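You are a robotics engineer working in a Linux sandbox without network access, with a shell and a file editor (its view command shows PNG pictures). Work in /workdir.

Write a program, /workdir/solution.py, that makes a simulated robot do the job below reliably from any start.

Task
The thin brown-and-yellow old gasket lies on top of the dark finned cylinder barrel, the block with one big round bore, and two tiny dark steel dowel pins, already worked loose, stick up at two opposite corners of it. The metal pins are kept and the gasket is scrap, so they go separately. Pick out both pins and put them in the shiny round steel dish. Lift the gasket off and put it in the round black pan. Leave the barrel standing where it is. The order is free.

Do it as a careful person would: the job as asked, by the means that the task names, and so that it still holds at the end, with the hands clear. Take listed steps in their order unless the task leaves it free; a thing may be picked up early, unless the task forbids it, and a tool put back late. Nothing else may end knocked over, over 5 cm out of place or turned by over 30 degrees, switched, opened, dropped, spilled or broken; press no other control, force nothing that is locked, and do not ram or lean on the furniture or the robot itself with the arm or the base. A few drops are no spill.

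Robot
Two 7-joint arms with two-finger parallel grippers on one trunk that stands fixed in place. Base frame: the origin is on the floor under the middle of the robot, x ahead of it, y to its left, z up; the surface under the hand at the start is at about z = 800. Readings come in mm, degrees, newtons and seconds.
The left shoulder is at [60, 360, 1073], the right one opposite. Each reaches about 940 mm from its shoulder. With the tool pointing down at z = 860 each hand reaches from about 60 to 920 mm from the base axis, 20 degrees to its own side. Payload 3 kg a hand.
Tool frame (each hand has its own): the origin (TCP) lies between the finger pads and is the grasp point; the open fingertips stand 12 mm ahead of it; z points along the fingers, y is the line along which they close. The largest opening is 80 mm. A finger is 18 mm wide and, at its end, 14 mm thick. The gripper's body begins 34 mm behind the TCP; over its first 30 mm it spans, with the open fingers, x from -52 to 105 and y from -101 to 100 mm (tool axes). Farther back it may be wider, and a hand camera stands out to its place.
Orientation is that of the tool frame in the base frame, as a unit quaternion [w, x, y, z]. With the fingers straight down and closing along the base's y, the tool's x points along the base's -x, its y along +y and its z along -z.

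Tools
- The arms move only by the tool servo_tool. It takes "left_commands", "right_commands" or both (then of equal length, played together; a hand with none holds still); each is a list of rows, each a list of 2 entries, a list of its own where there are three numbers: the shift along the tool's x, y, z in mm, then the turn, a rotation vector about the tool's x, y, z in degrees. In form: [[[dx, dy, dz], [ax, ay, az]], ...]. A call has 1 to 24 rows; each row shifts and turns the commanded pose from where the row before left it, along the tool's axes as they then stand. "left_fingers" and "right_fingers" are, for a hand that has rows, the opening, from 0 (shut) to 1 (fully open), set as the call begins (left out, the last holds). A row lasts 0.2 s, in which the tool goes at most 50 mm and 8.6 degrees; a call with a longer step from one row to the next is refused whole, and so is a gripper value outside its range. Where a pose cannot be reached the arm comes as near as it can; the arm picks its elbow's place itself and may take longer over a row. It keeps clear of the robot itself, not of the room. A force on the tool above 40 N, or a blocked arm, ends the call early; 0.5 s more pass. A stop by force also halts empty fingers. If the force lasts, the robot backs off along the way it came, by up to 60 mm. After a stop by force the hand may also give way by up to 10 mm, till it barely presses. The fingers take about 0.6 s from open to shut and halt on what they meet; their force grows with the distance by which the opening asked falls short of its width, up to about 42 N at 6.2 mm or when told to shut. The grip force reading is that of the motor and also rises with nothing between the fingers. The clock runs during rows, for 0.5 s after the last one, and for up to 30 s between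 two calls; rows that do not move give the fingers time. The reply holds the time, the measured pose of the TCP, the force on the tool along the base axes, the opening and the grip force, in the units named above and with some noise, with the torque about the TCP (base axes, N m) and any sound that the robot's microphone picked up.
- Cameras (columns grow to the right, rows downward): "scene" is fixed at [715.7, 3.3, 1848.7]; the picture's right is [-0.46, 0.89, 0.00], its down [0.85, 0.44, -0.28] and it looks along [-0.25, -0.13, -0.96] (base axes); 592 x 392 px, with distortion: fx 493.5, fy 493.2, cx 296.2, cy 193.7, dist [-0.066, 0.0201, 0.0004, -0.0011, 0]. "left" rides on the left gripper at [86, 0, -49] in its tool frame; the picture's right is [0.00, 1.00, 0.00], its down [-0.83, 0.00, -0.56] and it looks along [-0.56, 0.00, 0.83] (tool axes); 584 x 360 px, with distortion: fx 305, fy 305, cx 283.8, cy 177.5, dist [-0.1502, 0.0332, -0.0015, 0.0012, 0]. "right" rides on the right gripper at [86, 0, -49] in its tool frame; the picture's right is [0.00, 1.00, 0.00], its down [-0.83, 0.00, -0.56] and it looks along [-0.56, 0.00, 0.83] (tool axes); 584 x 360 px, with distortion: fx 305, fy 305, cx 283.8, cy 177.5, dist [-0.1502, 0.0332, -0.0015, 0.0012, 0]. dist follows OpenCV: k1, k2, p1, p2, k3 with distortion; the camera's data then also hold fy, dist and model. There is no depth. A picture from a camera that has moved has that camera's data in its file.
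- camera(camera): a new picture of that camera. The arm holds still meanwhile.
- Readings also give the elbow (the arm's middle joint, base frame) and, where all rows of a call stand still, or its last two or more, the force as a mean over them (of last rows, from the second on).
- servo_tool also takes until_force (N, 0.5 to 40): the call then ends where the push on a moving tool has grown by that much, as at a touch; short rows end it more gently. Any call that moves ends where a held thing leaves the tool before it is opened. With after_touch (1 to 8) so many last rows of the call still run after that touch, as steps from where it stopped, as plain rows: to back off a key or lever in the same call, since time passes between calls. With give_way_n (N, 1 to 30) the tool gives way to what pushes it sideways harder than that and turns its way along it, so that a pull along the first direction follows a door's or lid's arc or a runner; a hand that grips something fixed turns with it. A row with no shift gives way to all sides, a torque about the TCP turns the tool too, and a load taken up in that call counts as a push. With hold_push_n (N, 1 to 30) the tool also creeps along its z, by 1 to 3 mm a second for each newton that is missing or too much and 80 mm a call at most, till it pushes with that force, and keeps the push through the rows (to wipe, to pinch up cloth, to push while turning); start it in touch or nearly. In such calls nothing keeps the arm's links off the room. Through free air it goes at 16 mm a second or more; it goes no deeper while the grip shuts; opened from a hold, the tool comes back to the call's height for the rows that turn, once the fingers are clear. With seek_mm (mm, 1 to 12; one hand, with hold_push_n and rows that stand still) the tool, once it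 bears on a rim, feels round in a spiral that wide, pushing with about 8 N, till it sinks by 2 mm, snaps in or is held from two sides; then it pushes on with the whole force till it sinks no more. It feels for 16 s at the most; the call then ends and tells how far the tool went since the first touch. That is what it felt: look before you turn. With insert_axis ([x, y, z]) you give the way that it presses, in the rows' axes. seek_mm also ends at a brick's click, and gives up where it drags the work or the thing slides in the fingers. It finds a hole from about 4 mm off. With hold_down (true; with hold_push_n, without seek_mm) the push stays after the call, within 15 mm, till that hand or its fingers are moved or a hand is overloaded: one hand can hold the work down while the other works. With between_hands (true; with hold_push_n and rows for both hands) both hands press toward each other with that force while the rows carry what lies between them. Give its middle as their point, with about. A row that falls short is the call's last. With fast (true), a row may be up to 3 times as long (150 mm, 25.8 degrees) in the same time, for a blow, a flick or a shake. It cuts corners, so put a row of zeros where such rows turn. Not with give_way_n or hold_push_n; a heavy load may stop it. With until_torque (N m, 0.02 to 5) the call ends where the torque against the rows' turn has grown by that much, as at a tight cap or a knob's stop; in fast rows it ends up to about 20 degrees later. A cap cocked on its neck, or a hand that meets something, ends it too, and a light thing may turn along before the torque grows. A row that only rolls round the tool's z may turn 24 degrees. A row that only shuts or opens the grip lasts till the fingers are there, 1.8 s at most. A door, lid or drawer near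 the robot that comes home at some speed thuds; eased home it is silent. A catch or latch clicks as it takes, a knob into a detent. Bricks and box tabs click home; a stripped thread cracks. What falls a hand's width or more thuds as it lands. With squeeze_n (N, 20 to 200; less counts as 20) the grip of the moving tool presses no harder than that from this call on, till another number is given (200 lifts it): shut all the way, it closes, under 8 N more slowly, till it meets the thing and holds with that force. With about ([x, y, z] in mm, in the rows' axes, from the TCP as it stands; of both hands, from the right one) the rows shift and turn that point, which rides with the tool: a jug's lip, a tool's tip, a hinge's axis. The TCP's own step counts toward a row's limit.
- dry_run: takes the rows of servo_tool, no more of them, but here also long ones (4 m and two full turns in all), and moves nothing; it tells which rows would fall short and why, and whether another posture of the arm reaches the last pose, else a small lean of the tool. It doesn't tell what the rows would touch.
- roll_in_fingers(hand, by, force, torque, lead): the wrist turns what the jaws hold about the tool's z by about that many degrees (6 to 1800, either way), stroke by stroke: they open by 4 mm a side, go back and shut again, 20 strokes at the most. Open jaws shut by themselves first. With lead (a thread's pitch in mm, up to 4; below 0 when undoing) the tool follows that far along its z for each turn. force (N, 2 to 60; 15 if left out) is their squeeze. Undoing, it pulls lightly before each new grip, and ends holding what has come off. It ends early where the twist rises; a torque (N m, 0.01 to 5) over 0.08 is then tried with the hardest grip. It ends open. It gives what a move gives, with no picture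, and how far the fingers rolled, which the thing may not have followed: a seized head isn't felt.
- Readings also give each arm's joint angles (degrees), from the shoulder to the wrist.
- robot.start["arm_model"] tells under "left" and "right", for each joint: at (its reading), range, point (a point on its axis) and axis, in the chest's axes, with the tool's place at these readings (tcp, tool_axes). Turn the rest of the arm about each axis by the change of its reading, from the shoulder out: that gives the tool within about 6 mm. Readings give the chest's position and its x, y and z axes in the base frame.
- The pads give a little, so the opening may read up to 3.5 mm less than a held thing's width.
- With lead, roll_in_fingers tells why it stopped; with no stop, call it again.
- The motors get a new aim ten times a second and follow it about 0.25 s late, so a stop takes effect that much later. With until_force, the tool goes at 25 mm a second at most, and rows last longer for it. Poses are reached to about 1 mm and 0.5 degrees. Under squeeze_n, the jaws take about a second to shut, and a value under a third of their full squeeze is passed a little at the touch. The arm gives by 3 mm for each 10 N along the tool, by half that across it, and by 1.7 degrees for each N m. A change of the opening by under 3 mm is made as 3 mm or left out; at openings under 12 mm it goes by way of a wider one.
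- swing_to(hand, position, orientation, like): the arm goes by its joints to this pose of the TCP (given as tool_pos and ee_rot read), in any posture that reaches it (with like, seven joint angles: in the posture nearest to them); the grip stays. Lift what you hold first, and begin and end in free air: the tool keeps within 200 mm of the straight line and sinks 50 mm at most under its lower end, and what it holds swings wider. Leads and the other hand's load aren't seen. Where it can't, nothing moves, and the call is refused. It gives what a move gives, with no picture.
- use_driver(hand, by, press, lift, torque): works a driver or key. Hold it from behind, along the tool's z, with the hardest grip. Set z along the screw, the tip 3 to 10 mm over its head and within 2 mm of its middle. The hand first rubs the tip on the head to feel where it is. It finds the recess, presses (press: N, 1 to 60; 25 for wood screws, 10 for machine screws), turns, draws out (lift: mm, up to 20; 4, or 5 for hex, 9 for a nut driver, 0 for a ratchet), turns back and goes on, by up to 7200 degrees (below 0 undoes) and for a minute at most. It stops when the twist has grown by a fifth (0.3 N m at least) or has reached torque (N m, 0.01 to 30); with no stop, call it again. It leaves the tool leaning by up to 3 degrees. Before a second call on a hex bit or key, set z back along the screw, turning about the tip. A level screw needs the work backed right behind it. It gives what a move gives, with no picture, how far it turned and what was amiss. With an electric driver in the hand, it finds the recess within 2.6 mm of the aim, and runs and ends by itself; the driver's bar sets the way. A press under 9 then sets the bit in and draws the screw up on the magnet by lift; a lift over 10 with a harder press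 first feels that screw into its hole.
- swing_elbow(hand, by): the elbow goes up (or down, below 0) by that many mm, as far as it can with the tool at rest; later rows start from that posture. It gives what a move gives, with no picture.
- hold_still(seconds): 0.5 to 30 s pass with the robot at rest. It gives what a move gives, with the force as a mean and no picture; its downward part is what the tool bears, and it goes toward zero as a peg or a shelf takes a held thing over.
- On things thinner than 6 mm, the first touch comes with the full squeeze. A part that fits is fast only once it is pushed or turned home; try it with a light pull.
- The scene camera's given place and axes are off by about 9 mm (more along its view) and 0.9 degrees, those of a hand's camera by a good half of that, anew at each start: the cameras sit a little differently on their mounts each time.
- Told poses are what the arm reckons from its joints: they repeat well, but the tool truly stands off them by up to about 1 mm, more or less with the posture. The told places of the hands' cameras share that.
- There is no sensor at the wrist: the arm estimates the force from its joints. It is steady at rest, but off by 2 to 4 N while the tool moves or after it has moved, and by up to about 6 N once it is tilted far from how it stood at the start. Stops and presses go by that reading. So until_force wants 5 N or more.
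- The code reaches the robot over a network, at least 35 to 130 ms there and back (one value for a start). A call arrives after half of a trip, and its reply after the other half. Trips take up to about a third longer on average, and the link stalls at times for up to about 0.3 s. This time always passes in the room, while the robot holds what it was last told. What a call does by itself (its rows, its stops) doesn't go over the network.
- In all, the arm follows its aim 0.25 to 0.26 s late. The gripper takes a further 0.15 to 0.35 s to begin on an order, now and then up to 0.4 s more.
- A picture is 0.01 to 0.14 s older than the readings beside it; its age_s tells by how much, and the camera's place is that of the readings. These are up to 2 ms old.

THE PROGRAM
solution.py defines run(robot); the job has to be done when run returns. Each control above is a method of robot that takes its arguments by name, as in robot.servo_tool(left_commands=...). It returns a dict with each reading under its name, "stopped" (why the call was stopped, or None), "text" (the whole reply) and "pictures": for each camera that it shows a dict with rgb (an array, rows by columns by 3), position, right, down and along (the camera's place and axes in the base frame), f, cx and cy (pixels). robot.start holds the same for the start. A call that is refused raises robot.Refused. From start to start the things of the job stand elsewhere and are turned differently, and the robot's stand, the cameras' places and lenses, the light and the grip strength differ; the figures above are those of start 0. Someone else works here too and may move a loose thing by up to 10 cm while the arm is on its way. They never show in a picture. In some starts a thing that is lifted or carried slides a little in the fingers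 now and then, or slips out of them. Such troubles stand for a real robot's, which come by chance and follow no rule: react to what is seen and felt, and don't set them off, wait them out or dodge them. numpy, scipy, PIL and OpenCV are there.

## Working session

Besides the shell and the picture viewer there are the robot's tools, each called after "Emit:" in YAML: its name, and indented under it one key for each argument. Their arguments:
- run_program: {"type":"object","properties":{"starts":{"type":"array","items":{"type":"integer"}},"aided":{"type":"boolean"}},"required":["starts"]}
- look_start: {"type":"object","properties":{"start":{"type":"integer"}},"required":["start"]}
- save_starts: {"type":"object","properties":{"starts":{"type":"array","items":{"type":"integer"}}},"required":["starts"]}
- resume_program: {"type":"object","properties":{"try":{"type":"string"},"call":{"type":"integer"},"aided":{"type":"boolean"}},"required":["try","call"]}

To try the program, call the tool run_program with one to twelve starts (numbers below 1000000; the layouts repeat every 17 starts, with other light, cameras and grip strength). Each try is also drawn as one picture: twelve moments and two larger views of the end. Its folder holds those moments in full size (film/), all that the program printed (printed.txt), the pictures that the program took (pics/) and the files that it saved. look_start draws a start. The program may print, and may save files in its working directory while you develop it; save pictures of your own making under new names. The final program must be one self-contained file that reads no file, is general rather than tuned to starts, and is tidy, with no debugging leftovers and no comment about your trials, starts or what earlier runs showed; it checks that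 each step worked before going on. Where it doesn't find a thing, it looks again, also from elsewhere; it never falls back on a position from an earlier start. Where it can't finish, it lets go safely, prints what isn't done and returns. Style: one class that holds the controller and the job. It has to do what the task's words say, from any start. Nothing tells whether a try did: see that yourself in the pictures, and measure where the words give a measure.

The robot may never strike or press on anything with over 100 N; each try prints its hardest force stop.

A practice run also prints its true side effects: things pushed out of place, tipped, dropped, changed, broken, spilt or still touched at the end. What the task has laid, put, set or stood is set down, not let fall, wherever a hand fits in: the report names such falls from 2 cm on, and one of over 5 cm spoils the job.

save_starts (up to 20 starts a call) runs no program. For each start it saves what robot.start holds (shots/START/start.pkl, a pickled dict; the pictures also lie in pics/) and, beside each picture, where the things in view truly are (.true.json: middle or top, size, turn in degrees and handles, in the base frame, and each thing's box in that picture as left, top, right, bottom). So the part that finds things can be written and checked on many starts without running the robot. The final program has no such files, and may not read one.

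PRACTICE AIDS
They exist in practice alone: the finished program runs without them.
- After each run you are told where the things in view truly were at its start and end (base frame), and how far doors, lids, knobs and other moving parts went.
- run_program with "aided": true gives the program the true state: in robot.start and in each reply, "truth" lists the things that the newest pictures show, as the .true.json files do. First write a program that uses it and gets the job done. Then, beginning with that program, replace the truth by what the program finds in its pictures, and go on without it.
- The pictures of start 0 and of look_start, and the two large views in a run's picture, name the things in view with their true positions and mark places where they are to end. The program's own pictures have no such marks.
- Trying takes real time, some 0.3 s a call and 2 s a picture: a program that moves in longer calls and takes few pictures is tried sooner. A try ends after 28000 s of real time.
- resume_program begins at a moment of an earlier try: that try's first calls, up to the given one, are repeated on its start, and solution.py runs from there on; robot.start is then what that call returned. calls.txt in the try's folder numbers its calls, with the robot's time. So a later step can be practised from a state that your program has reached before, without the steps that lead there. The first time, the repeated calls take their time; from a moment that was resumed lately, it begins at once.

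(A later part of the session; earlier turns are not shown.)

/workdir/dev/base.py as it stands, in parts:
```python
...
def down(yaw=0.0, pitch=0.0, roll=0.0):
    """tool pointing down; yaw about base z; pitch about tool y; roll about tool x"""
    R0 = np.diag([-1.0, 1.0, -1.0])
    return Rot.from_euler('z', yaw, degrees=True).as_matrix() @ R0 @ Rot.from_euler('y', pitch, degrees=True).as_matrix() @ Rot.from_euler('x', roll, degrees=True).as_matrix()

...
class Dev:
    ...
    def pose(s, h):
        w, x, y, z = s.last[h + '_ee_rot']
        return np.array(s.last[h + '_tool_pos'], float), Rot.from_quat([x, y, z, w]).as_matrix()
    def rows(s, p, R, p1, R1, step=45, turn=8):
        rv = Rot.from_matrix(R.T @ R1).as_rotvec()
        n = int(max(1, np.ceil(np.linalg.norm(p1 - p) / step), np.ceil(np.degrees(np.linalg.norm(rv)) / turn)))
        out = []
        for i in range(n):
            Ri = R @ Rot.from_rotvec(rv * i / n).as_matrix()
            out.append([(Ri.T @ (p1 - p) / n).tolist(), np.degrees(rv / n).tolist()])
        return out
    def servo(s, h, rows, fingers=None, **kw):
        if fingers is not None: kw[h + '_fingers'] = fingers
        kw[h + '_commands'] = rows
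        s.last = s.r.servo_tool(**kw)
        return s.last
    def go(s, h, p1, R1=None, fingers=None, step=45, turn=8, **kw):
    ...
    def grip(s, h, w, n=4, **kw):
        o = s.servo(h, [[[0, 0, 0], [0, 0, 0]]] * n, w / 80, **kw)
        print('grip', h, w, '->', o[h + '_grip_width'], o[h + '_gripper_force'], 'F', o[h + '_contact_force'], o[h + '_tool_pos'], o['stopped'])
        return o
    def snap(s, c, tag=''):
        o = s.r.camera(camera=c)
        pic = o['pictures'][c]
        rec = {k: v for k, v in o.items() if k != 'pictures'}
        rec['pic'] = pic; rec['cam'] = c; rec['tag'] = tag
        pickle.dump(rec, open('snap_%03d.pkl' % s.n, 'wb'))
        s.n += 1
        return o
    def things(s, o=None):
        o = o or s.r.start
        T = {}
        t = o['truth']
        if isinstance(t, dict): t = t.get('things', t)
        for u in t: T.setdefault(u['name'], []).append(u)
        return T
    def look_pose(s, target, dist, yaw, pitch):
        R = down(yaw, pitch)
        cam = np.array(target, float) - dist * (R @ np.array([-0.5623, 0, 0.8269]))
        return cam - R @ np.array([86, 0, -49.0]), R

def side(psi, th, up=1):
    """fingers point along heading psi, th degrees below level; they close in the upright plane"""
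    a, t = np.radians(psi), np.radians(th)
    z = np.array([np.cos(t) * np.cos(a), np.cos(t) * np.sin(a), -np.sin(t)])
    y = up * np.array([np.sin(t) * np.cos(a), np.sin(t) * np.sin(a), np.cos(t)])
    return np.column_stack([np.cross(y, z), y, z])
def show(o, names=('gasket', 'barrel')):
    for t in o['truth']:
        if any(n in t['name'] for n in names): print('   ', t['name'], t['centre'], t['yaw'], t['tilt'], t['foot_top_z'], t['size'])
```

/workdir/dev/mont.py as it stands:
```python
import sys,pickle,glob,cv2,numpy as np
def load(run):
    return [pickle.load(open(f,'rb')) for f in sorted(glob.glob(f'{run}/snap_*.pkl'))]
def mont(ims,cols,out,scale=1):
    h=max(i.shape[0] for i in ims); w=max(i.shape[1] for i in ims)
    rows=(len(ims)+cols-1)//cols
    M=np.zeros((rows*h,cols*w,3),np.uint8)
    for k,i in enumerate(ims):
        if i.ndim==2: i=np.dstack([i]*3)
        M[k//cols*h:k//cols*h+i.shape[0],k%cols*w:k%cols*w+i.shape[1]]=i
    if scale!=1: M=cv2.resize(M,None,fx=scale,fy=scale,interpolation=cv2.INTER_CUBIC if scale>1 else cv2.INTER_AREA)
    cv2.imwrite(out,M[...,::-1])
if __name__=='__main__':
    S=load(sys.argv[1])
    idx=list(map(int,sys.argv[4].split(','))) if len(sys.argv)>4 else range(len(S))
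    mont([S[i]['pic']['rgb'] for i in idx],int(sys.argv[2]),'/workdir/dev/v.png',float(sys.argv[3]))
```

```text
truly, at the start (base frame, mm): dowel pin middle [545.0, 20.0, 896.0], turned -90.0 degrees; steel parts dish middle [492.0, -384.0, 821.0], turned -131.0 degrees; dowel pin middle [515.0, 80.0, 896.0], turned -90.0 degrees; old head gasket middle [545.0, 44.0, 889.0], turned -90.0 degrees; drain pan middle [395.0, 318.0, 826.0], turned -150.0 degrees; cylinder barrel middle [540.0, 48.0, 844.0], turned -90.0 degrees; petrol bottle middle [782.0, 129.0, 843.0], turned 149.0 degrees; bottle cap middle [847.0, 238.0, 843.0], turned 149.0 degrees
truly, at the end (base frame, mm): dowel pin middle [471.0, -384.0, 821.0], turned -125.0 degrees; steel parts dish middle [492.0, -384.0, 821.0], turned -131.0 degrees; dowel pin middle [512.0, -385.0, 821.0], turned -125.0 degrees; old head gasket middle [397.0, 204.0, 801.0], turned -100.0 degrees; drain pan middle [395.0, 318.0, 826.0], turned -150.0 degrees; cylinder barrel middle [540.0, 48.0, 844.0], turned -90.0 degrees; air filter box middle [684.0, 538.0, 843.0], turned -90.0 degrees; petrol bottle middle [782.0, 129.0, 843.0], turned 149.0 degrees
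  49. 907.] err [0.7 0.  0. ] rot 0.41 F [-0.7, -0.8, 0.4] w 39.9 0.1 None t 101.0 []
go left [526.  49. 897.] err [ 0.  -0.5  4.4] rot 0.26 F [-1.0, -1.0, 1.0] w 39.9 0.1 stopped in row 7 (left hand): the force on the tool changed by as much as was asked; the commanded pose now lies on the row's line, as far along as the tool got t 102.9 []
drag 3.0 [524.3, 49.1, 901.6] [2.9, 0.4, 4.8] None
   * old head gasket ([516.0, 43.0, 889.0], -89.0, 0)
go left [524.3  49.1 956.6] err [-1.4  0.  -4.2] rot 0.00 F [0.2, -2.5, -0.9] w 39.9 0.0 None t 106.0 []
go left [425.5  94.  988.5] err [ 0.1 -0.1 -0.3] rot 0.41 F [0.5, -0.5, -0.8] w 39.9 0.0 None t 109.1 []
go left [442.   74.  943.1] err [ 0.5 -0.2  0. ] rot 0.27 F [-0.1, -0.1, 1.9] w 30.0 0.0 None t 111.3 []
go left [447.   74.  893.1] err [-0.9  0.1  0.4] rot 0.26 F [-0.3, -1.8, 1.3] w 30.0 0.0 None t 112.7 []
go left [472.   74.  893.1] err [-0.3  0.1 -0.3] rot 0.35 F [-1.3, -2.7, 0.2] w 30.0 0.1 None t 114.6 []
   * old head gasket ([518.0, 43.0, 890.0], -89.0, 2)
grip left 0 -> 8.4 19.3 F [-1.1, -1.3, 4.7] [472.3, 74.3, 894.1] None
   * old head gasket ([514.0, 42.0, 938.0], -90.0, 31)
go left [472.   74.  963.1] err [ 0.9  0.2 -1. ] rot 0.57 F [-0.1, -2.3, 0.1] w 1.1 14.2 None t 120.0 []
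   * old head gasket ([501.0, 42.0, 963.0], -90.0, 54)
go left [ 472.9   74.2 1002.1] err [-0.2 -0.2 -0.9] rot 0.44 F [-0.1, -2.3, 0.0] w 1.1 15.4 None t 121.3 []
   * old head gasket ([434.0, 251.0, 962.0], -90.0, 54)
go left [ 386.6  344.  1000. ] err [ 20.1 -60.8   0. ] rot 0.50 F [0.2, -1.1, -0.9] w 1.1 15.2 None t 124.3 []
   * old head gasket ([435.0, 251.0, 962.0], -90.0, 54)
   * old head gasket ([434.0, 250.0, 961.0], -90.0, 54)
go left [386.6 344.  897.7] err [ 20.  -61.6 101.4] rot 0.26 F [-0.3, -1.6, 0.2] w 1.1 15.1 None t 125.1 []
   * old head gasket ([434.0, 251.0, 961.0], -90.0, 54)
go left [386.6 344.  883.7] err [ 19.9 -60.6 115.1] rot 0.26 F [-0.6, -1.4, -0.4] w 1.1 14.9 None t 140.1 []
   * old head gasket ([397.0, 204.0, 801.0], -100.0, 0)
grip left 40 -> 40.3 0.0 F [-0.6, -1.4, -0.2] [406.4, 283.4, 998.8] None
grip left 80 -> 80.2 0.0 F [-0.4, -1.4, -0.2] [406.4, 283.4, 998.8] None
go left [377.8 344.  894.8] err [ 28.6 -60.6 104. ] rot 0.41 F [-0.5, -1.4, -0.2] w 80.2 0.0 None t 152.8 []
go left [ 377.8  344.  1014.8] err [ 28.6 -60.6 -16. ] rot 0.41 F [-0.5, -1.5, -0.2] w 80.2 0.1 None t 153.5 []
go left [400.  309.3 963.8] err [-0.6 -0.7 -0.3] rot 0.28 F [2.8, -1.3, 0.5] w 80.2 0.0 None t 155.5 []

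start 14: the program ran to its end; ended at 147 s after 114 calls; force stops 0; side effects: dowel was dropped, not set down; dowel pin was let fall 5 cm into its place; picture: runs/011_start14/film.png
truly, at the start (base frame, mm): dowel pin middle [645.0, -30.0, 896.0], turned -90.0 degrees; steel parts dish middle [614.0, -366.0, 821.0], turned 0.0 degrees; dowel pin middle [615.0, 30.0, 896.0], turned -90.0 degrees; old head gasket middle [645.0, -6.0, 889.0], turned -90.0 degrees; drain pan middle [435.0, 287.0, 826.0], turned 172.0 degrees; cylinder barrel middle [640.0, -2.0, 844.0], turned -90.0 degrees
truly, at the end (base frame, mm): dowel pin middle [617.0, -341.0, 821.0], turned -122.0 degrees; steel parts dish middle [614.0, -366.0, 821.0], turned 0.0 degrees; dowel pin middle [616.0, -174.0, 807.0], turned -108.0 degrees; old head gasket middle [436.0, 281.0, 805.0], turned -94.0 degrees; drain pan middle [435.0, 287.0, 826.0], turned 172.0 degrees; cylinder barrel middle [640.0, -2.0, 844.0], turned -90.0 degrees; air filter box middle [784.0, 488.0, 843.0], turned -90.0 degrees
was asked; the commanded pose now lies on the row's line, as far along as the tool got t 107.1 []
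   * old head gasket ([616.0, -6.0, 889.0], -89.0, 0)
drag 3.0 [624.6, 0.1, 901.4] [2.9, 0.1, 8.5] None
go left [6.246e+02 1.000e-01 9.564e+02] err [-0.9  0.4 -4.4] rot 0.36 F [0.1, 0.8, -0.6] w 40.0 0.0 None t 110.7 []
go left [525.5  45.  988.5] err [-0.3 -0.8  0. ] rot 0.23 F [0.1, -0.4, 0.3] w 40.0 0.0 None t 113.8 []
go left [542.   25.  943.1] err [ 1.3  2.  -0.3] rot 0.20 F [0.5, 0.5, -0.3] w 30.0 0.0 None t 116.8 []
go left [547.   25.  893.1] err [-0.7  0.1  0.5] rot 0.34 F [0.6, 0.5, 2.5] w 30.0 0.1 None t 118.3 []
go left [572.   25.  893.1] err [ 0.3  0.2 -0.7] rot 0.20 F [-0.2, -0.1, 1.0] w 30.0 0.0 None t 120.3 []
   * old head gasket ([620.0, -7.0, 890.0], -91.0, 2)
grip left 0 -> 6.7 22.1 F [1.6, -1.1, 5.8] [572.2, 25.0, 894.3] None
   * old head gasket ([615.0, -7.0, 936.0], -91.0, 31)
go left [572.   25.  963.1] err [ 1.   0.1 -1.5] rot 1.12 F [1.0, -0.1, -2.8] w 1.1 19.4 None t 126.8 []
   * old head gasket ([602.0, -7.0, 963.0], -91.0, 54)
go left [ 573.    25.1 1001.6] err [ 0.  -0.3  0.9] rot 0.44 F [0.1, -0.8, -2.2] w 1.1 20.0 None t 128.3 []
   * old head gasket ([454.0, 280.0, 960.0], -91.0, 54)
go left [ 426.6  313.  1000. ] err [-1.3 -0.7 -0.4] rot 0.11 F [0.6, -0.8, -0.3] w 1.1 20.1 None t 132.3 []
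   * old head gasket ([454.0, 281.0, 960.0], -91.0, 54)
   * old head gasket ([455.0, 281.0, 858.0], -90.0, 54)
go left [426.6 313.  897.7] err [ 0.1 -0.2  0.2] rot 0.38 F [0.4, 0.5, 0.2] w 1.1 19.8 None t 134.6 []
   * old head gasket ([455.0, 281.0, 846.0], -91.0, 53)
go left [426.6 313.  883.7] err [-0.7 -0.2  1.4] rot 0.41 F [0.9, 1.0, 1.6] w 1.1 19.8 stopped in row 8 (left hand): the force on the tool changed by as much as was asked; the commanded pose now lies on the row's line, as far along as the tool got t 137.1 []
   * old head gasket ([445.0, 280.0, 837.0], -98.0, 41)
grip left 40 -> 40.0 0.0 F [0.5, 0.4, 0.6] [426.1, 312.8, 885.3] None
   * old head gasket ([440.0, 282.0, 828.0], -96.0, 28)
grip left 80 -> 80.1 0.0 F [0.5, 0.4, 0.6] [426.1, 312.8, 885.3] None
   * old head gasket ([436.0, 281.0, 805.0], -94.0, 0)
go left [417.8 313.  894.8] err [-0.1  0.2 -0.7] rot 0.34 F [2.1, 0.2, -1.5] w 80.1 0.0 None t 141.6 []
go left [ 417.8  313.  1014.8] err [-0.4  0.5 -0.2] rot 0.55 F [0.9, 0.7, -0.7] w 80.1 0.0 None t 144.1 []
go left [440.  278.3 963.8] err [-13.8  22.8  31.2] rot 35.33 F [0.0, 0.4, -0.4] w 80.1 0.1 None t 145.6 []

start 16: the program ran to its end; ended at 141 s after 110 calls; force stops 0; side effects: none; picture: runs/011_start16/film.png
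truly, at the start (base frame, mm): dowel pin middle [645.0, 20.0, 896.0], turned -90.0 degrees; steel parts dish middle [453.0, -293.0, 821.0], turned 65.0 degrees; dowel pin middle [615.0, 80.0, 896.0], turned -90.0 degrees; old head gasket middle [645.0, 44.0, 889.0], turned -90.0 degrees; drain pan middle [524.0, 442.0, 826.0], turned -13.0 degrees; cylinder barrel middle [640.0, 48.0, 844.0], turned -90.0 degrees; petrol bottle middle [882.0, 129.0, 843.0], turned 149.0 degrees
truly, at the end (base frame, mm): dowel pin middle [433.0, -293.0, 821.0], turned -125.0 degrees; steel parts dish middle [453.0, -293.0, 821.0], turned 65.0 degrees; dowel pin middle [473.0, -293.0, 821.0], turned -125.0 degrees; old head gasket middle [525.0, 437.0, 805.0], turned -92.0 degrees; drain pan middle [524.0, 442.0, 826.0], turned -13.0 degrees; air filter box middle [784.0, 538.0, 843.0], turned -90.0 degrees; pressure plate middle [734.0, 645.0, 812.0], turned -90.0 degrees; large spanner middle [700.0, 725.0, 804.0], turned 144.0 degrees; clutch hub middle [812.0, 640.0, 810.0], turned -90.0 degrees; engine bracket middle [705.0, 748.0, 802.0], turned 144.0 degrees; cylinder barrel middle [640.0, 48.0, 844.0], turned -90.0 degrees; tommy bar middle [767.0, 752.0, 804.0], turned -71.0 degrees; pipe-handled hammer middle [896.0, 605.0, 813.0], turned -96.0 degrees
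 0.  0.6] rot 0.49 F [-1.1, 1.5, 0.9] w 40.0 0.1 None t 100.8 []
go left [626.  50. 897.] err [ 0.2 -0.4  3.5] rot 0.16 F [0.5, 3.1, 0.3] w 40.0 0.0 stopped in row 8 (left hand): the force on the tool changed by as much as was asked; the commanded pose now lies on the row's line, as far along as the tool got t 103.2 []
drag 3.0 [625.4, 49.5, 900.2] [0.8, 3.5, 9.0] None
   * old head gasket ([616.0, 44.0, 889.0], -88.0, 0)
go left [625.4  49.5 955.2] err [-2.   0.1 -5.9] rot 0.58 F [-3.1, 0.7, -1.1] w 40.0 0.1 None t 106.5 []
go left [525.5  95.  988.5] err [-0.2  0.7 -0.6] rot 0.11 F [-2.3, 1.0, -0.7] w 40.0 0.0 None t 109.5 []
go left [542.   75.  943.1] err [ 0.2 -0.8  1. ] rot 0.58 F [-3.2, 0.1, -2.4] w 29.9 0.1 None t 111.7 []
go left [547.   75.  893.1] err [-0.2  0.1 -0.6] rot 0.38 F [-2.2, 0.9, -1.0] w 29.9 0.1 None t 113.1 []
go left [572.   75.  893.1] err [ 0.1  0.7 -0.9] rot 0.43 F [-3.3, 0.8, 0.2] w 29.9 0.1 None t 115.1 []
   * old head gasket ([620.0, 43.0, 891.0], -89.0, 4)
grip left 0 -> 6.7 25.7 F [-3.3, 0.5, 4.1] [572.3, 75.2, 895.6] None
   * old head gasket ([615.0, 42.0, 937.0], -90.0, 31)
go left [572.   75.  963.1] err [ 0.6  0.3 -2.6] rot 0.78 F [-0.2, 0.2, -1.3] w 0.9 19.8 None t 120.9 []
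   * old head gasket ([602.0, 44.0, 962.0], -90.0, 54)
go left [ 572.6   75.3 1000.5] err [0.1 0.9 0. ] rot 0.47 F [-2.4, 0.4, -1.3] w 0.9 19.9 None t 122.2 []
   * old head gasket ([545.0, 435.0, 959.0], -90.0, 54)
go left [ 515.6  468.  1000. ] err [-0.1 -0.9 -1.9] rot 0.20 F [-3.1, 0.7, -0.7] w 0.9 19.9 None t 126.8 []
   * old head gasket ([546.0, 435.0, 859.0], -90.0, 54)
go left [515.6 468.  897.7] err [1.1 0.2 0.8] rot 0.34 F [-2.6, 0.4, -0.7] w 0.9 19.6 None t 128.7 []
   * old head gasket ([545.0, 436.0, 845.0], -90.0, 53)
go left [515.6 468.  883.7] err [-0.3  0.4  0.3] rot 0.10 F [-1.8, 0.7, 1.9] w 0.9 19.5 None t 130.9 []
   * old head gasket ([536.0, 435.0, 836.0], -96.0, 40)
grip left 40 -> 40.0 0.1 F [-0.2, 0.6, 0.1] [515.3, 468.3, 883.0] None
   * old head gasket ([531.0, 437.0, 827.0], -95.0, 27)
grip left 80 -> 80.0 0.0 F [-0.2, 0.6, 0.1] [515.3, 468.3, 883.1] None
   * old head gasket ([525.0, 437.0, 805.0], -92.0, 0)
go left [506.8 468.  894.8] err [ 0.2 -0.3 -0.5] rot 0.11 F [-1.0, 3.0, -0.4] w 80.0 0.1 None t 135.3 []
go left [ 506.8  468.  1014.8] err [ 0.4 -0.6  0.5] rot 0.34 F [-2.9, 1.9, 0.7] w 80.0 0.0 None t 137.7 []
go left [529.  433.3 963.8] err [-0.  -0.  -0.1] rot 0.07 F [2.3, 3.2, -2.6] w 80.0 0.0 None t 139.6 []
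```

```bash
cd /workdir; for s in 2 6 8 14; do echo "=== $s"; grep -n -B3 -A1 -E "LOST" runs/011_start$s/printed.txt | cut -c1-200; done; echo; grep -n -A6 "grip right 0" runs/011_start2/printed.txt | cut -c1-170|tail -9; grep -H "out of\|err \[ *-\?[0-9][0-9]\." runs/011_start*/printed.txt | cut -c1-110 | grep -v start13 | head -30
```

```text
=== 2
=== 6
=== 8
18-go right [595. -30. 925.] err [ 0.  -0.1  0.3] rot 0.27 F [0.7, 1.1, -0.4] w 7.2 36.2 None t 24.4 []
19-   * dowel pin [([565.0, 30.0, 896.0], 0), ([655.0, -299.0, 818.0], 90)]
20-go right [ 671. -324.  930.] err [-0.5  0.4  0.5] rot 0.12 F [1.0, -0.4, -0.1] w 2.7 0.1 stopped in row 13 (right hand): the held thing left the tool; the commanded pose is now the measured one t 2
21:LOST PIN
22-go right [ 670.5 -323.6  960. ] err [ 0.  -0.3 -0.1] rot 0.26 F [1.3, 0.9, 0.1] w 80.1 0.2 None t 28.9 []
--
36-go right [ 691. -324.  925.] err [ 0.7 -0.2  0.1] rot 0.41 F [-0.5, 1.2, 0.0] w 7.2 24.4 None t 48.6 []
37-   * dowel pin [([655.0, -299.0, 818.0], 90), ([692.0, -325.0, 821.0], 0)]
38-go right [ 691. -324.  835.] err [ 0.1  0.  26.1] rot 0.25 F [0.9, 1.2, 0.3] w 1.8 0.1 stopped in row 3 (right hand): the held thing left the tool; the commanded pose is now the measured one t 49.8
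39:LOST PIN
40-go right [ 691.1 -324.   960. ] err [ 0.4  0.2 -0.3] rot 0.19 F [0.0, 0.7, 0.1] w 79.8 0.0 None t 51.5 []
=== 14
18-go right [645. -30. 925.] err [0.  0.  0.4] rot 0.42 F [0.3, -0.7, 0.9] w 7.3 34.1 None t 26.2 []
19-   * dowel pin [([615.0, 30.0, 896.0], 0), ([617.0, -341.0, 821.0], 0)]
20-go right [ 614. -366.  930.] err [-0.5  0.2  0.4] rot 0.35 F [-0.2, 0.3, 0.3] w 2.5 0.0 stopped in row 14 (right hand): the held thing left the tool; the commanded pose is now the measured one t 29
21:LOST PIN
22-go right [ 613.5 -365.8  960. ] err [ 0.1 -0.3  0.1] rot 0.33 F [1.4, 0.3, 1.0] w 79.8 0.1 None t 31.3 []
--
31-go right [615.  30. 925.] err [-0.3 -0.4 -0.3] rot 0.18 F [0.9, -0.9, 0.1] w 7.3 34.3 None t 47.4 []
32-   * dowel pin [([616.0, -174.0, 812.0], 0), ([617.0, -341.0, 821.0], 0)]
33-go right [ 614. -366.  930.] err [  0.  152.6  -2.6] rot 13.32 F [0.5, 0.6, 1.3] w 2.5 0.1 stopped in row 10 (right hand): the held thing left the tool; the commanded pose is now the measured one t
34:LOST PIN
35-   * dowel pin [([616.0, -174.0, 807.0], 0), ([617.0, -341.0, 821.0], 0)]

23-go right [ 744. -143.  925.] err [-0.2  0.  -0.1] rot 0.16 F [0.5, -1.0, -0.8] w 7.3 23.2 None t 28.0 []
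--
34:grip right 0 -> 7.4 20.3 F [-0.6, -0.6, -0.1] [515.6, 129.8, 904.9] None
35-   * dowel pin [([515.0, 129.0, 916.0], 0), ([745.0, -143.0, 821.0], 0)]
36-go right [515. 130. 925.] err [ 0.1 -0.1 -0.7] rot 0.37 F [-1.1, -1.0, -1.5] w 7.4 20.3 None t 43.3 []
37-   * dowel pin [([745.0, -143.0, 821.0], 0), ([764.0, -143.0, 921.0], 0)]
38-go right [ 764. -143.  930.] err [ 0.2  0.4 -0.7] rot 0.42 F [-0.9, -0.1, -0.9] w 7.4 20.7 None t 47.0 []
39-   * dowel pin [([745.0, -143.0, 821.0], 0), ([784.0, -142.0, 917.0], 0)]
40-go right [ 784. -143.  925.] err [0.5 0.7 0.8] rot 0.41 F [-0.2, -1.8, -1.0] w 7.4 20.7 None t 48.6 []
runs/011_start10/printed.txt:go left [ 640.4 -103.3 1036.6] err [-10.3  13.8  -3. ] rot 0.47 F [1.7, -0.8, 1.2
runs/011_start10/printed.txt:go left [ 656.4 -137.2  956.3] err [-26.7  48.1  75. ] rot 40.73 F [1.2, -0.1, 0.
runs/011_start11/printed.txt:go left [706.4 -37.2 956.3] err [-17.4  33.6  79.3] rot 40.91 F [-0.3, 2.9, -0.7]
runs/011_start14/printed.txt:go left [440.  278.3 963.8] err [-13.8  22.8  31.2] rot 35.33 F [0.0, 0.4, -0.4] 
runs/011_start2/printed.txt:go left [471.  124.  893.1] err [-18.6   0.6   0.8] rot 0.25 F [-2.6, 0.7, -1.3] w
runs/011_start3/printed.txt:go left [ 690.4  -53.3 1036.6] err [-17.3  27.2  -5.7] rot 1.57 F [1.1, 3.0, 1.7] 
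runs/011_start3/printed.txt:go left [706.4 -87.2 956.3] err [-33.3  60.4  72.5] rot 41.54 F [1.1, 3.3, 1.8] w 
runs/011_start5/printed.txt:go left [469.  405.3 963.8] err [-13.2  20.2  27.9] rot 31.33 F [-1.6, -0.4, -0.6]
runs/011_start6/printed.txt:go right [ 887. -371.  925.] err [-21.7   0.8   4.9] rot 0.36 F [0.2, 2.2, -1.2] w
runs/011_start6/printed.txt:go right [ 887. -371.  835.] err [-20.7   1.   83. ] rot 0.36 F [0.3, 1.7, -0.8] w
runs/011_start6/printed.txt:go right [ 887. -371.  820.] err [-17.8   0.4  54.6] rot 0.59 F [-0.4, 0.4, 0.3] w
runs/011_start6/printed.txt:go right [ 887. -371.  930.] err [-17.7   0.3 -55.5] rot 0.58 F [-0.4, 0.3, 0.2] w
runs/011_start6/printed.txt:go right [ 876.9 -369.3  958.8] err [-11.2  -1.1 -30.8] rot 20.21 F [-0.5, 0.9, -1
runs/011_start6/printed.txt:go left [706.4 -37.2 956.3] err [-17.3  34.4  79.7] rot 41.13 F [0.4, -0.3, -0.4] 
runs/011_start9/printed.txt:go left [656.4 -87.2 956.3] err [-12.3  24.8  55.8] rot 28.72 F [-0.4, -1.3, -0.9]
```

```bash
cd /workdir; python3 - <<'E'
import pickle
d=pickle.load(open('shots/0/start.pkl','rb'))
print([k for k in d])
import json
print(json.dumps(d['arm_model']['left']))
print(json.dumps(d['arm_model']['right']))
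E
grep -n "go left" runs/011_start2/printed.txt | sed -n 17,24p | cut -c1-150; wc -l runs/011_start2/calls.txt; grep -n "11[3-6]\.[0-9] s" runs/011_start2/calls.txt; grep -n " \(4[6-9]\|5[0-9]\|6[0-9]\)\.[0-9] s" runs/011_start14/calls.txt | tr '\n' ' '
```

```text
['stopped', 'text', 't', 'left_tool_pos', 'left_ee_rot', 'left_contact_force', 'left_torque', 'left_grip_width', 'left_gripper_force', 'left_joint angles', 'left_elbow', 'right_tool_pos', 'right_ee_rot', 'right_contact_force', 'right_torque', 'right_grip_width', 'right_gripper_force', 'right_joint angles', 'right_elbow', 'chest position', 'chest axes', 'pictures', 'arm_model']
{"at": [10.44, -17.86, 8.96, 127.77, 2.92, 69.87, 17.97], "range": [[-164.0, 164.0], [-99.0, 99.0], [-164.0, 164.0], [6.0, 174.0], [-164.0, 164.0], [-33.0, 179.0], [-209.0, 119.0]], "point": [[60.0, 360.0, 0.0], [60.0, 360.0, 0.0], [-35.3, 377.6, 300.8], [38.7, 350.9, 325.8], [407.3, 226.9, 271.3], [407.3, 226.9, 271.3], [491.1, 199.7, 164.3]], "axis": [[0.0, 0.0, -1.0], [0.1812, 0.9834, 0.0], [0.3016, -0.0556, -0.9518], [0.3248, 0.9446, 0.0478], [-0.8933, 0.2898, 0.3435], [0.3086, 0.9512, -0.0001], [-0.0006, 0.0003, 1.0]], "slides": [false, false, false, false, false, false, false], "tcp": [491.2, 199.6, 64.3], "tool_axes": [[-1.0, 0.0, -0.0006], [0.0, 1.0, -0.0003], [0.0006, -0.0003, -1.0]]}
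{"at": [9.29, -10.69, 6.57, 130.62, 1.42, 60.08, 15.03], "range": [[-164.0, 164.0], [-99.0, 99.0], [-164.0, 164.0], [6.0, 174.0], [-164.0, 164.0], [-33.0, 179.0], [-209.0, 119.0]], "point": [[60.0, -360.0, 0.0], [60.0, -360.0, 0.0], [2.2, -369.5, 310.5], [80.1, -347.1, 325.7], [440.6, -248.2, 205.2], [440.6, -248.2, 205.2], [525.4, -225.3, 98.1]], "axis": [[0.0, 0.0, 1.0], [-0.1615, 0.9869, 0.0], [-0.183, -0.03, 0.9826], [-0.2714, 0.9622, -0.0212], [0.8364, 0.2248, -0.4999], [-0.2595, 0.9658, 0.0003], [-0.0013, -0.0001, -1.0]], "slides": [false, false, false, false, false, false, false], "tcp": [525.3, -225.3, -1.9], "tool_axes": [[-1.0, -0.0001, 0.0013], [-0.0001, 1.0, -0.0001], [-0.0013, -0.0001, -1.0]]}
72:go left [526.  99. 907.] err [-0.7 -0.1 -0.3] rot 0.50 F [0.0, 0.5, 1.1] w 40.0 0.1 None t 102.8 []
73:go left [526.  99. 897.] err [ 0.5 -0.3  4.4] rot 0.49 F [-0.5, -0.6, 1.3] w 40.0 0.1 stopped in row 7 (left hand): the force on the tool changed b
77:go left [524.9  98.7 956.3] err [-2.3  0.1 -3.3] rot 0.28 F [-0.8, 0.0, -1.5] w 40.0 0.1 None t 107.8 []
78:go left [424.5 144.  988.5] err [ 0.2 -0.2 -0.2] rot 0.40 F [1.8, -0.4, 0.1] w 40.0 0.1 None t 110.8 []
79:go left [441.  124.  943.1] err [-0.2  0.4  0.2] rot 0.46 F [-2.3, 2.7, -1.5] w 30.0 0.1 None t 113.8 []
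80:go left [446.  124.  893.1] err [ 0.2 -0.6 -0.1] rot 0.25 F [-2.0, 0.7, -0.4] w 30.0 0.1 None t 115.1 []
81:go left [471.  124.  893.1] err [-18.6   0.6   0.8] rot 0.25 F [-2.6, 0.7, -1.3] w 30.0 0.2 None t 116.3 []
83:go left [471.  124.  963.1] err [ 0.3 -0.9 -0.9] rot 0.12 F [-2.9, 1.9, -2.9] w 0.0 6.5 None t 122.2 []
110 runs/011_start2/calls.txt
92:92 113.8 s servo_tool
93:93 115.1 s servo_tool
94:94 116.3 s servo_tool
95:95 116.3 s camera
40:40 47.4 s servo_tool 41:41 50.1 s servo_tool 42:42 51.1 s servo_tool 43:43 52.7 s servo_tool 44:44 53.5 s servo_tool 45:45 53.7 s camera 46:46 54.9 s servo_tool 47:47 55.7 s servo_tool 48:48 55.8 s camera 49:49 57.9 s servo_tool 50:50 58.7 s servo_tool 51:51 58.8 s camera 52:52 60.9 s servo_tool 53:53 61.7 s servo_tool 54:54 61.8 s camera 55:55 63.9 s servo_tool 56:56 64.7 s servo_tool 57:57 64.8 s camera 58:58 66.9 s servo_tool 59:59 67.7 s servo_tool 60:60 67.8 s camera 61:61 69.9 s servo_tool 
```

```bash
cd /workdir; cat > dev/e10.py <<'E'
def run(robot):
    d = Dev(robot); h='left'
    print(robot.start['left_joint angles'], robot.start['left_elbow'])
    R = side(0,30)
    p,R0=d.pose(h)
    print(robot.dry_run(left_commands=d.rows(p,R0,np.array([471,124,893.1]),R,4))['text'][:400])
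    o=d.go(h,[471,124,893.1],R,step=4,until_force=6)
    print(o['text'][:900])
    if abs(o['left_tool_pos'][0]-471)>3:
        o=d.go(h,[471,124,893.1],R,step=4,until_force=6)
        print(o['text'][:300])
E
cat dev/base.py dev/e10.py > solution.py
```

```text
(no output)
```

Emit:
resume_program:
  try: "011_start2"
  call: 93
  aided: true

```text
start 2: the program ran to its end; ended at 118 s after 3 calls; force stops 0; side effects: none; picture: runs/012_start2/film.png
truly, at the start (base frame, mm): dowel pin middle [545.0, 70.0, 896.0], turned -90.0 degrees; steel parts dish middle [764.0, -143.0, 821.0], turned 118.0 degrees; dowel pin middle [515.0, 130.0, 896.0], turned -90.0 degrees; old head gasket middle [545.0, 94.0, 889.0], turned -90.0 degrees; drain pan middle [480.0, 287.0, 826.0], turned 134.0 degrees; cylinder barrel middle [540.0, 98.0, 844.0], turned -90.0 degrees
truly, at the end (base frame, mm): dowel pin middle [745.0, -143.0, 821.0], turned -125.0 degrees; steel parts dish middle [764.0, -143.0, 821.0], turned 118.0 degrees; dowel pin middle [784.0, -144.0, 821.0], turned -125.0 degrees; old head gasket middle [515.0, 93.0, 889.0], turned -89.0 degrees; drain pan middle [480.0, 287.0, 826.0], turned 134.0 degrees; cylinder barrel middle [540.0, 98.0, 844.0], turned -90.0 degrees; petrol bottle middle [782.0, 179.0, 843.0], turned 149.0 degrees; bottle cap middle [847.0, 288.0, 843.0], turned 149.0 degrees
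[-53.5, -67.3, 106.1, 164.7, -6.0, -32.6, -2.6] [-54.9, 72.1, 1174.1]
left hand would fall short: row 3, 6 (row 3: joint 6 at its end (1 is at the shoulder); short by 4.0 mm and 0.0 degrees; another posture of the arm reaches the last pose)
go left [471.  124.  893.1] err [-18.5   0.4   0.2] rot 0.10 F [-1.8, 0.1, -1.2] w 30.0 0.0 None t 116.3 []
t: 116.3
left_tool_pos: [452.5, 124.4, 893.3]
left_ee_rot: [0.354, 0.612, 0.613, 0.354]
left_contact_force: [-1.8, 0.1, -1.2]
left_torque: [0.07, -0.03, 0.12]
left_grip_width: 30.0
left_gripper_force: 0.0
left_joint angles: [-56.8, -62.3, 109.8, 164.0, 3.9, -33.2, -13.6]
left_elbow: [-34.8, 71.8, 1194.8]
left hand out of reach, approached as far as the arm can: row 3 (row 3: joint 6 at its end (1 is at the shoulder); short by 4.0 mm and 0.0 degrees)
right_tool_pos: [421.6, -469.2, 1150.4]
right_ee_rot: [0.001, -0.174, 0.985, -0.001]
right_contact_force: [0.0, -1.1, -0.6]
right_torque: [0.27, -0.28, 0.0]
right_grip_width: 26.4
right_gripper_force: 0.0
right_joint angles: [-4.2, -33.6, -10.3, 138.8, -5.9, 74.3, -31.4]
right_elbow: [-47.9, -367.0, 1380.9]
left joints allow a turn about the tool's z of: [210.0, -140.0]
chest position: [-0.1, -0.2, 1073.0]
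chest axes: [[1.0, 0.0, 0.0001], [0.
go left [471.  124.  893.1] err [-8.2  1.1  1. ] rot 0.65 F [-3.0, -0.4, -1.8] w 30.0 0.0 None t 117.7 []
t: 117.7
left_tool_pos: [462.8, 125.1, 894.1]
left_ee_rot: [0.352, 0.609, 0.615, 0.357]
left_contact_force: [-3.0, -0.4, -1.8]
left_torque: [0.06, -0.15, 0.12]
left_grip_width: 30.0
left_gripper_force: 0.0
left_joint angles: [-57.4, -66.2, 106.7, 162.6, -4.6, -33.1, -5.7]
left_elbow: [-33.9, 66.0, 1
```

```bash
cd /workdir; tail -3 runs/011_start13/calls.txt; cat > dev/e11.py <<'E'
def run(robot):
    d = Dev(robot); h='left'
    def G():
        o = d.snap(h,'table'); show(o, ('gasket',)); t=d.things(o).get('old head gasket'); return t
    p,R=d.look_pose([397,204,801],260,-20,10); d.go(h,p,R)
    t=G()[0]
    a=np.radians(t['yaw']+90); U=np.array([np.cos(a),np.sin(a),0]); V=np.array([-U[1],U[0],0])
    b=np.array(t['centre'])-15*U+6*V; b[2]=801
    # pinch the near band: one finger in the bore hole, the other outside
    c=b-27.5*U
    R=down(np.degrees(a)-90)
    d.go(h,c+[0,0,30],R,fingers=22/80)
    d.go(h,c+[0,0,17],R)
    d.go(h,c+[0,0,8],R,step=1.5,until_force=5)
    o=d.servo(h,[[[0,0,0],[0,0,0]]]*4,hold_push_n=5); print(o['left_tool_pos'],o['left_contact_force'])
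    o=d.servo(h,[[[0,0,0],[0,0,0]]]*8,0,hold_push_n=5,squeeze_n=20); print(o['left_tool_pos'],o['left_contact_force'],o['left_grip_width'],o['stopped'])
    G()
    d.go(h,c+[0,0,45],R,step=4)
    G()
E
cat dev/base.py dev/e11.py > solution.py
```

```text
111 155.5 s servo_tool
112 156.2 s servo_tool
113 156.3 s camera
```

Emit:
resume_program:
  try: "011_start13"
  call: 113
  aided: true

```text
start 13: the program ran to its end; ended at 170 s after 10 calls; force stops 0; side effects: none; picture: runs/013_start13/film.png
truly, at the start (base frame, mm): dowel pin middle [545.0, 20.0, 896.0], turned -90.0 degrees; steel parts dish middle [492.0, -384.0, 821.0], turned -131.0 degrees; dowel pin middle [515.0, 80.0, 896.0], turned -90.0 degrees; old head gasket middle [545.0, 44.0, 889.0], turned -90.0 degrees; drain pan middle [395.0, 318.0, 826.0], turned -150.0 degrees; cylinder barrel middle [540.0, 48.0, 844.0], turned -90.0 degrees; petrol bottle middle [782.0, 129.0, 843.0], turned 149.0 degrees; bottle cap middle [847.0, 238.0, 843.0], turned 149.0 degrees
truly, at the end (base frame, mm): dowel pin middle [471.0, -384.0, 821.0], turned -125.0 degrees; steel parts dish middle [492.0, -384.0, 821.0], turned -131.0 degrees; dowel pin middle [512.0, -385.0, 821.0], turned -125.0 degrees; old head gasket middle [396.0, 204.0, 801.0], turned -100.0 degrees; drain pan middle [475.0, 347.0, 826.0], turned -151.0 degrees; cylinder barrel middle [540.0, 48.0, 844.0], turned -90.0 degrees; petrol bottle middle [782.0, 129.0, 843.0], turned 149.0 degrees
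go left [368.4 214.4 974.9] err [ 0.7 -0.   0.2] rot 0.28 F [0.5, 1.0, 0.1] w 80.2 0.1 None t 158.1 []
    old head gasket [397.0, 204.0, 801.0] -100.0 0 [800.0, 801.0] [92.0, 102.0, 1.0]
go left [356.2 217.3 831. ] err [-0.3  0.1 -0.1] rot 0.36 F [-0.1, -1.7, 0.6] w 20.9 0.1 None t 161.4 []
go left [356.2 217.3 818. ] err [ 0.  -0.2  0.5] rot 0.12 F [0.3, -0.9, 0.2] w 20.9 0.0 None t 162.1 []
go left [356.2 217.3 809. ] err [-0.2 -0.1  3.4] rot 0.02 F [0.9, -1.5, -0.2] w 20.9 0.1 stopped in row 6 (left hand): the force on the tool changed by as much as was asked; the commanded pose now lies on the row's line, as far along as the tool got t 163.9 []
[356.4, 217.2, 813.1] [1.6, -0.7, 0.5]
[356.6, 217.0, 813.4] [0.1, -0.3, 1.8] 0.0 None
    old head gasket [396.0, 204.0, 801.0] -100.0 0 [800.0, 801.0] [92.0, 102.0, 1.0]
go left [356.2 217.3 846. ] err [-0.7  0.1  0. ] rot 0.18 F [0.7, -1.4, -1.7] w 0.0 0.0 None t 170.4 []
    old head gasket [396.0, 204.0, 801.0] -100.0 0 [800.0, 801.0] [92.0, 102.0, 1.0]
```

```bash
cd /workdir; cat > dev/e11.py <<'E'
import io,contextlib
def run(robot):
    d = Dev(robot); h='left'
    def G():
        o = d.snap(h,'table'); show(o, ('gasket',)); t=d.things(o).get('old head gasket'); return t
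    def go(*a,**k):
        with contextlib.redirect_stdout(io.StringIO()): return d.go(*a,**k)
    for pitch,push,u,v,ang,w in ((0,12,-27.5,0,-90,22),(-25,10,-27.5,0,-90,22),(0,10,-12,0,0,80)):
        p,R=d.look_pose([397,204,801],260,-20,10); go(h,p,R,fingers=1)
        t=G()[0]
        a=np.radians(t['yaw']+90); U=np.array([np.cos(a),np.sin(a),0]); V=np.array([-U[1],U[0],0])
        b=np.array(t['centre'])-15*U+6*V; b[2]=801
        c=b+u*U+v*V
        R=down(np.degrees(a)+ang,pitch)
        go(h,c+[0,0,35],R,fingers=w/80)
        go(h,c+[0,0,20],R)
        o=go(h,c+[0,0,8],R,step=1.5,until_force=5); print('touch',o['left_tool_pos'],o['left_contact_force'])
        z=d.pose(h)[1].T@np.array([0,0,-push*0.25])
        o=d.servo(h,[[z.tolist(),[0,0,0]]]+[[[0,0,0],[0,0,0]]]*2); print(o['left_tool_pos'],o['left_contact_force'])
        o=d.servo(h,[[[0,0,0],[0,0,0]]]*6,0,squeeze_n=20); print(o['left_tool_pos'],o['left_contact_force'],o['left_grip_width'],o['stopped'])
        G()
        o=go(h,c+[0,0,30],R,step=4); print('lifted',o['left_grip_width'])
        G()
        go(h,c+[0,0,18],R,step=4); d.grip(h,80)
E
cat dev/base.py dev/e11.py > solution.py
```

```text
(no output)
```

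Emit:
resume_program:
  try: "011_start13"
  call: 113
  aided: true

```text
start 13: the program ran to its end; ended at 203 s after 36 calls; force stops 4, the hardest at 41 N; side effects: none; picture: runs/014_start13/film.png
truly, at the start (base frame, mm): dowel pin middle [545.0, 20.0, 896.0], turned -90.0 degrees; steel parts dish middle [492.0, -384.0, 821.0], turned -131.0 degrees; dowel pin middle [515.0, 80.0, 896.0], turned -90.0 degrees; old head gasket middle [545.0, 44.0, 889.0], turned -90.0 degrees; drain pan middle [395.0, 318.0, 826.0], turned -150.0 degrees; cylinder barrel middle [540.0, 48.0, 844.0], turned -90.0 degrees; petrol bottle middle [782.0, 129.0, 843.0], turned 149.0 degrees; bottle cap middle [847.0, 238.0, 843.0], turned 149.0 degrees
truly, at the end (base frame, mm): dowel pin middle [471.0, -384.0, 821.0], turned -125.0 degrees; steel parts dish middle [492.0, -384.0, 821.0], turned -131.0 degrees; dowel pin middle [512.0, -385.0, 821.0], turned -125.0 degrees; old head gasket middle [397.0, 204.0, 801.0], turned -100.0 degrees; drain pan middle [475.0, 347.0, 826.0], turned -151.0 degrees; cylinder barrel middle [540.0, 48.0, 844.0], turned -90.0 degrees; petrol bottle middle [782.0, 129.0, 843.0], turned 149.0 degrees; air filter box middle [684.0, 538.0, 843.0], turned -90.0 degrees
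    old head gasket [397.0, 204.0, 801.0] -100.0 0 [800.0, 801.0] [92.0, 102.0, 1.0]
touch [356.3, 217.6, 812.4] [-0.2, -1.4, 0.4]
[356.6, 217.5, 812.3] [-4.2, 2.9, 23.9]
[356.6, 217.4, 812.7] [0.9, -1.1, -0.7] 19.0 stopped in row 1 (left hand): the force on the tool passed its limit at 41 N (the readings are from after the stop); the commanded pose is now the measured one
    old head gasket [397.0, 204.0, 801.0] -100.0 0 [800.0, 801.0] [92.0, 102.0, 1.0]
lifted 19.0
    old head gasket [397.0, 204.0, 801.0] -100.0 0 [800.0, 801.0] [92.0, 102.0, 1.0]
grip left 80 -> 79.8 0.1 F [1.0, -1.1, 1.5] [356.0, 218.4, 818.5] None
    old head gasket [397.0, 204.0, 801.0] -100.0 0 [800.0, 801.0] [92.0, 102.0, 1.0]
touch [356.5, 217.2, 815.2] [0.8, -0.5, 0.5]
[356.5, 217.2, 815.2] [-0.5, -0.2, 9.6]
[355.9, 219.1, 815.4] [-1.8, -0.7, 0.8] 13.7 stopped in row 1 (left hand): the force on the tool passed its limit at 40 N (the readings are from after the stop); the commanded pose is now the measured one
    old head gasket [397.0, 204.0, 801.0] -100.0 0 [800.0, 801.0] [92.0, 102.0, 1.0]
lifted 14.4
    old head gasket [397.0, 204.0, 801.0] -100.0 0 [800.0, 801.0] [92.0, 102.0, 1.0]
grip left 80 -> 79.4 0.0 F [-0.1, -0.2, 0.4] [356.5, 217.1, 818.8] None
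    old head gasket [397.0, 204.0, 801.0] -100.0 0 [800.0, 801.0] [92.0, 102.0, 1.0]
touch [371.1, 214.4, 812.3] [1.5, -1.4, 2.2]
[371.5, 214.1, 812.2] [-3.6, 2.0, 17.2]
[371.6, 214.6, 812.4] [-0.5, -2.0, 2.1] 77.5 stopped in row 1 (left hand): the force on the tool passed its limit at 40 N (the readings are from after the stop); the commanded pose is now the measured one
    old head gasket [397.0, 204.0, 801.0] -100.0 0 [800.0, 801.0] [92.0, 102.0, 1.0]
lifted 77.5
    old head gasket [397.0, 204.0, 801.0] -100.0 0 [800.0, 801.0] [92.0, 102.0, 1.0]
grip left 80 -> 77.5 0.0 F [0.5, -0.9, 0.4] [371.7, 214.4, 818.5] None
```

```bash
cd /workdir; cat > dev/kin.py <<'E'
import sys; sys.path.insert(0,'/workdir/dev')
import numpy as np,pickle
from scipy.spatial.transform import Rotation as Rot
from base import down,side
D=pickle.load(open('/workdir/shots/0/start.pkl','rb'))
def rod(a,t):
    K=np.array([[0,-a[2],a[1]],[a[2],0,-a[0]],[-a[1],a[0],0]]); return np.eye(3)+np.sin(t)*K+(1-np.cos(t))*K@K
class Arm:
    def __init__(s,h):
        m=D['arm_model'][h]; s.at=np.radians(m['at']); s.rg=np.radians(m['range']); s.P=np.array(m['point'])+[0,0,1073]; s.A=np.array(m['axis']); s.A/=np.linalg.norm(s.A,axis=1)[:,None]
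        s.tcp=np.array(m['tcp'])+[0,0,1073]; s.T=np.array(m['tool_axes']).T
    def fk(s,q):
        R=np.eye(3); t=np.zeros(3); P=[];A=[]
        for i in range(7):
            P.append(R@s.P[i]+t); A.append(R@s.A[i])
            Ri=rod(s.A[i],q[i]-s.at[i]); t=t+R@(s.P[i]-Ri@s.P[i]); R=R@Ri
        return R@s.tcp+t,R@s.T,np.array(P),np.array(A)
    def ik(s,p,R,q):
        mid=s.rg.mean(1)
        for it in range(150):
            x,Q,P,A=s.fk(q)
            e=np.r_[(p-x)/300,Rot.from_matrix(R@Q.T).as_rotvec()]
            J=np.vstack([np.cross(A,x-P).T/300,A.T])
            Ji=J.T@np.linalg.inv(J@J.T+1e-3*np.eye(6))
            g=np.exp(-(q-s.rg[:,0])/.2)-np.exp(-(s.rg[:,1]-q)/.2)
            g=g/max(np.abs(g).max(),.02)*0.08*(it<130)
            dq=Ji@e+(np.eye(7)-Ji@J)@g
            q=np.clip(q+dq*min(1,.3/max(np.abs(dq).max(),1e-9)),s.rg[:,0],s.rg[:,1])
        ok=np.linalg.norm(e)<.003
        return q,(np.degrees(np.minimum(q-s.rg[:,0],s.rg[:,1]-q)).min() if ok else -1),P[3]
if __name__=='__main__':
    L=Arm('left')
    seeds=[np.radians(q) for q in ([-53,-67,106,160,-6,-25,0],[10,-18,9,127,3,70,18],[40,60,-80,140,60,30,-60])]
    def best(p,R): 
        r=max((L.ik(np.array(p,float),R,q) for q in seeds),key=lambda r:r[1]); return r
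    for name,th,pts,psis in (('grip',30,[(420,74,893),(470,124,893),(470,-26,893),(570,-76,893),(620,25,893)],(20,0,-20,-40,-60,-80)),('lay',54,[(395,318,883),(444,283,883),(489,176,883),(524,442,883),(595,124,883)],(30,0,-30,-60,-90))):
        for p in pts:
            print(name,p,[(psi,int(r[1]),int(r[2][1]),int(r[2][2])) for psi in psis for r in [best(p,side(psi,th))]])
E
python3 dev/kin.py
```

```text
grip (420, 74, 893) [(20, 26, 286, 1371), (0, 20, 303, 1382), (-20, -1, 75, 1209), (-40, -1, 205, 1335), (-60, -1, 297, 1335), (-80, 13, 547, 1217)]
grip (470, 124, 893) [(20, 26, 299, 1374), (0, 22, 314, 1381), (-20, -1, 94, 1261), (-40, -1, 278, 1335), (-60, -1, 324, 1325), (-80, 13, 557, 1199)]
grip (470, -26, 893) [(20, 46, 229, 1334), (0, 39, 250, 1350), (-20, 26, 286, 1353), (-40, 5, 462, 1238), (-60, -1, 229, 1308), (-80, 12, 458, 1207)]
grip (570, -76, 893) [(20, 65, 186, 1290), (0, 57, 201, 1309), (-20, 28, 250, 1310), (-40, 9, 415, 1198), (-60, 19, 455, 1112), (-80, 11, 371, 1165)]
grip (620, 25, 893) [(20, 59, 229, 1310), (0, 43, 241, 1321), (-20, 14, 360, 1297), (-40, 10, 519, 1129), (-60, 9, 442, 1206), (-80, 0, 409, 1157)]
lay (395, 318, 883) [(30, 12, 212, 1364), (0, -1, 259, 1378), (-30, -1, 372, 1383), (-60, 13, 528, 1339), (-90, 5, 89, 1241)]
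lay (444, 283, 883) [(30, 15, 108, 1276), (0, 0, 238, 1366), (-30, 0, 459, 1365), (-60, 12, 606, 1281), (-90, -1, 336, 1324)]
lay (489, 176, 883) [(30, 27, 322, 1380), (0, 28, 337, 1379), (-30, 5, 335, 1366), (-60, 18, 479, 1331), (-90, -1, 319, 1309)]
lay (524, 442, 883) [(30, 30, 398, 1377), (0, 6, 418, 1365), (-30, 26, 614, 1275), (-60, 28, 646, 1230), (-90, 9, 179, 1213)]
lay (595, 124, 883) [(30, 48, 310, 1340), (0, 46, 368, 1333), (-30, 15, 297, 1334), (-60, 32, 405, 1319), (-90, -1, 305, 1245)]
```

```bash
cd /workdir; python3 - <<'E'
import sys; sys.path.insert(0,'dev')
from mont import *
ims=[]
for s in (2,5,8,12,13,16):
    S=load(f'runs/011_start{s}')
    ims+=[S[0]['pic']['rgb'],S[1]['pic']['rgb']]
mont(ims,4,'dev/v.png',0.8)
E
```

```text
(no output)
```

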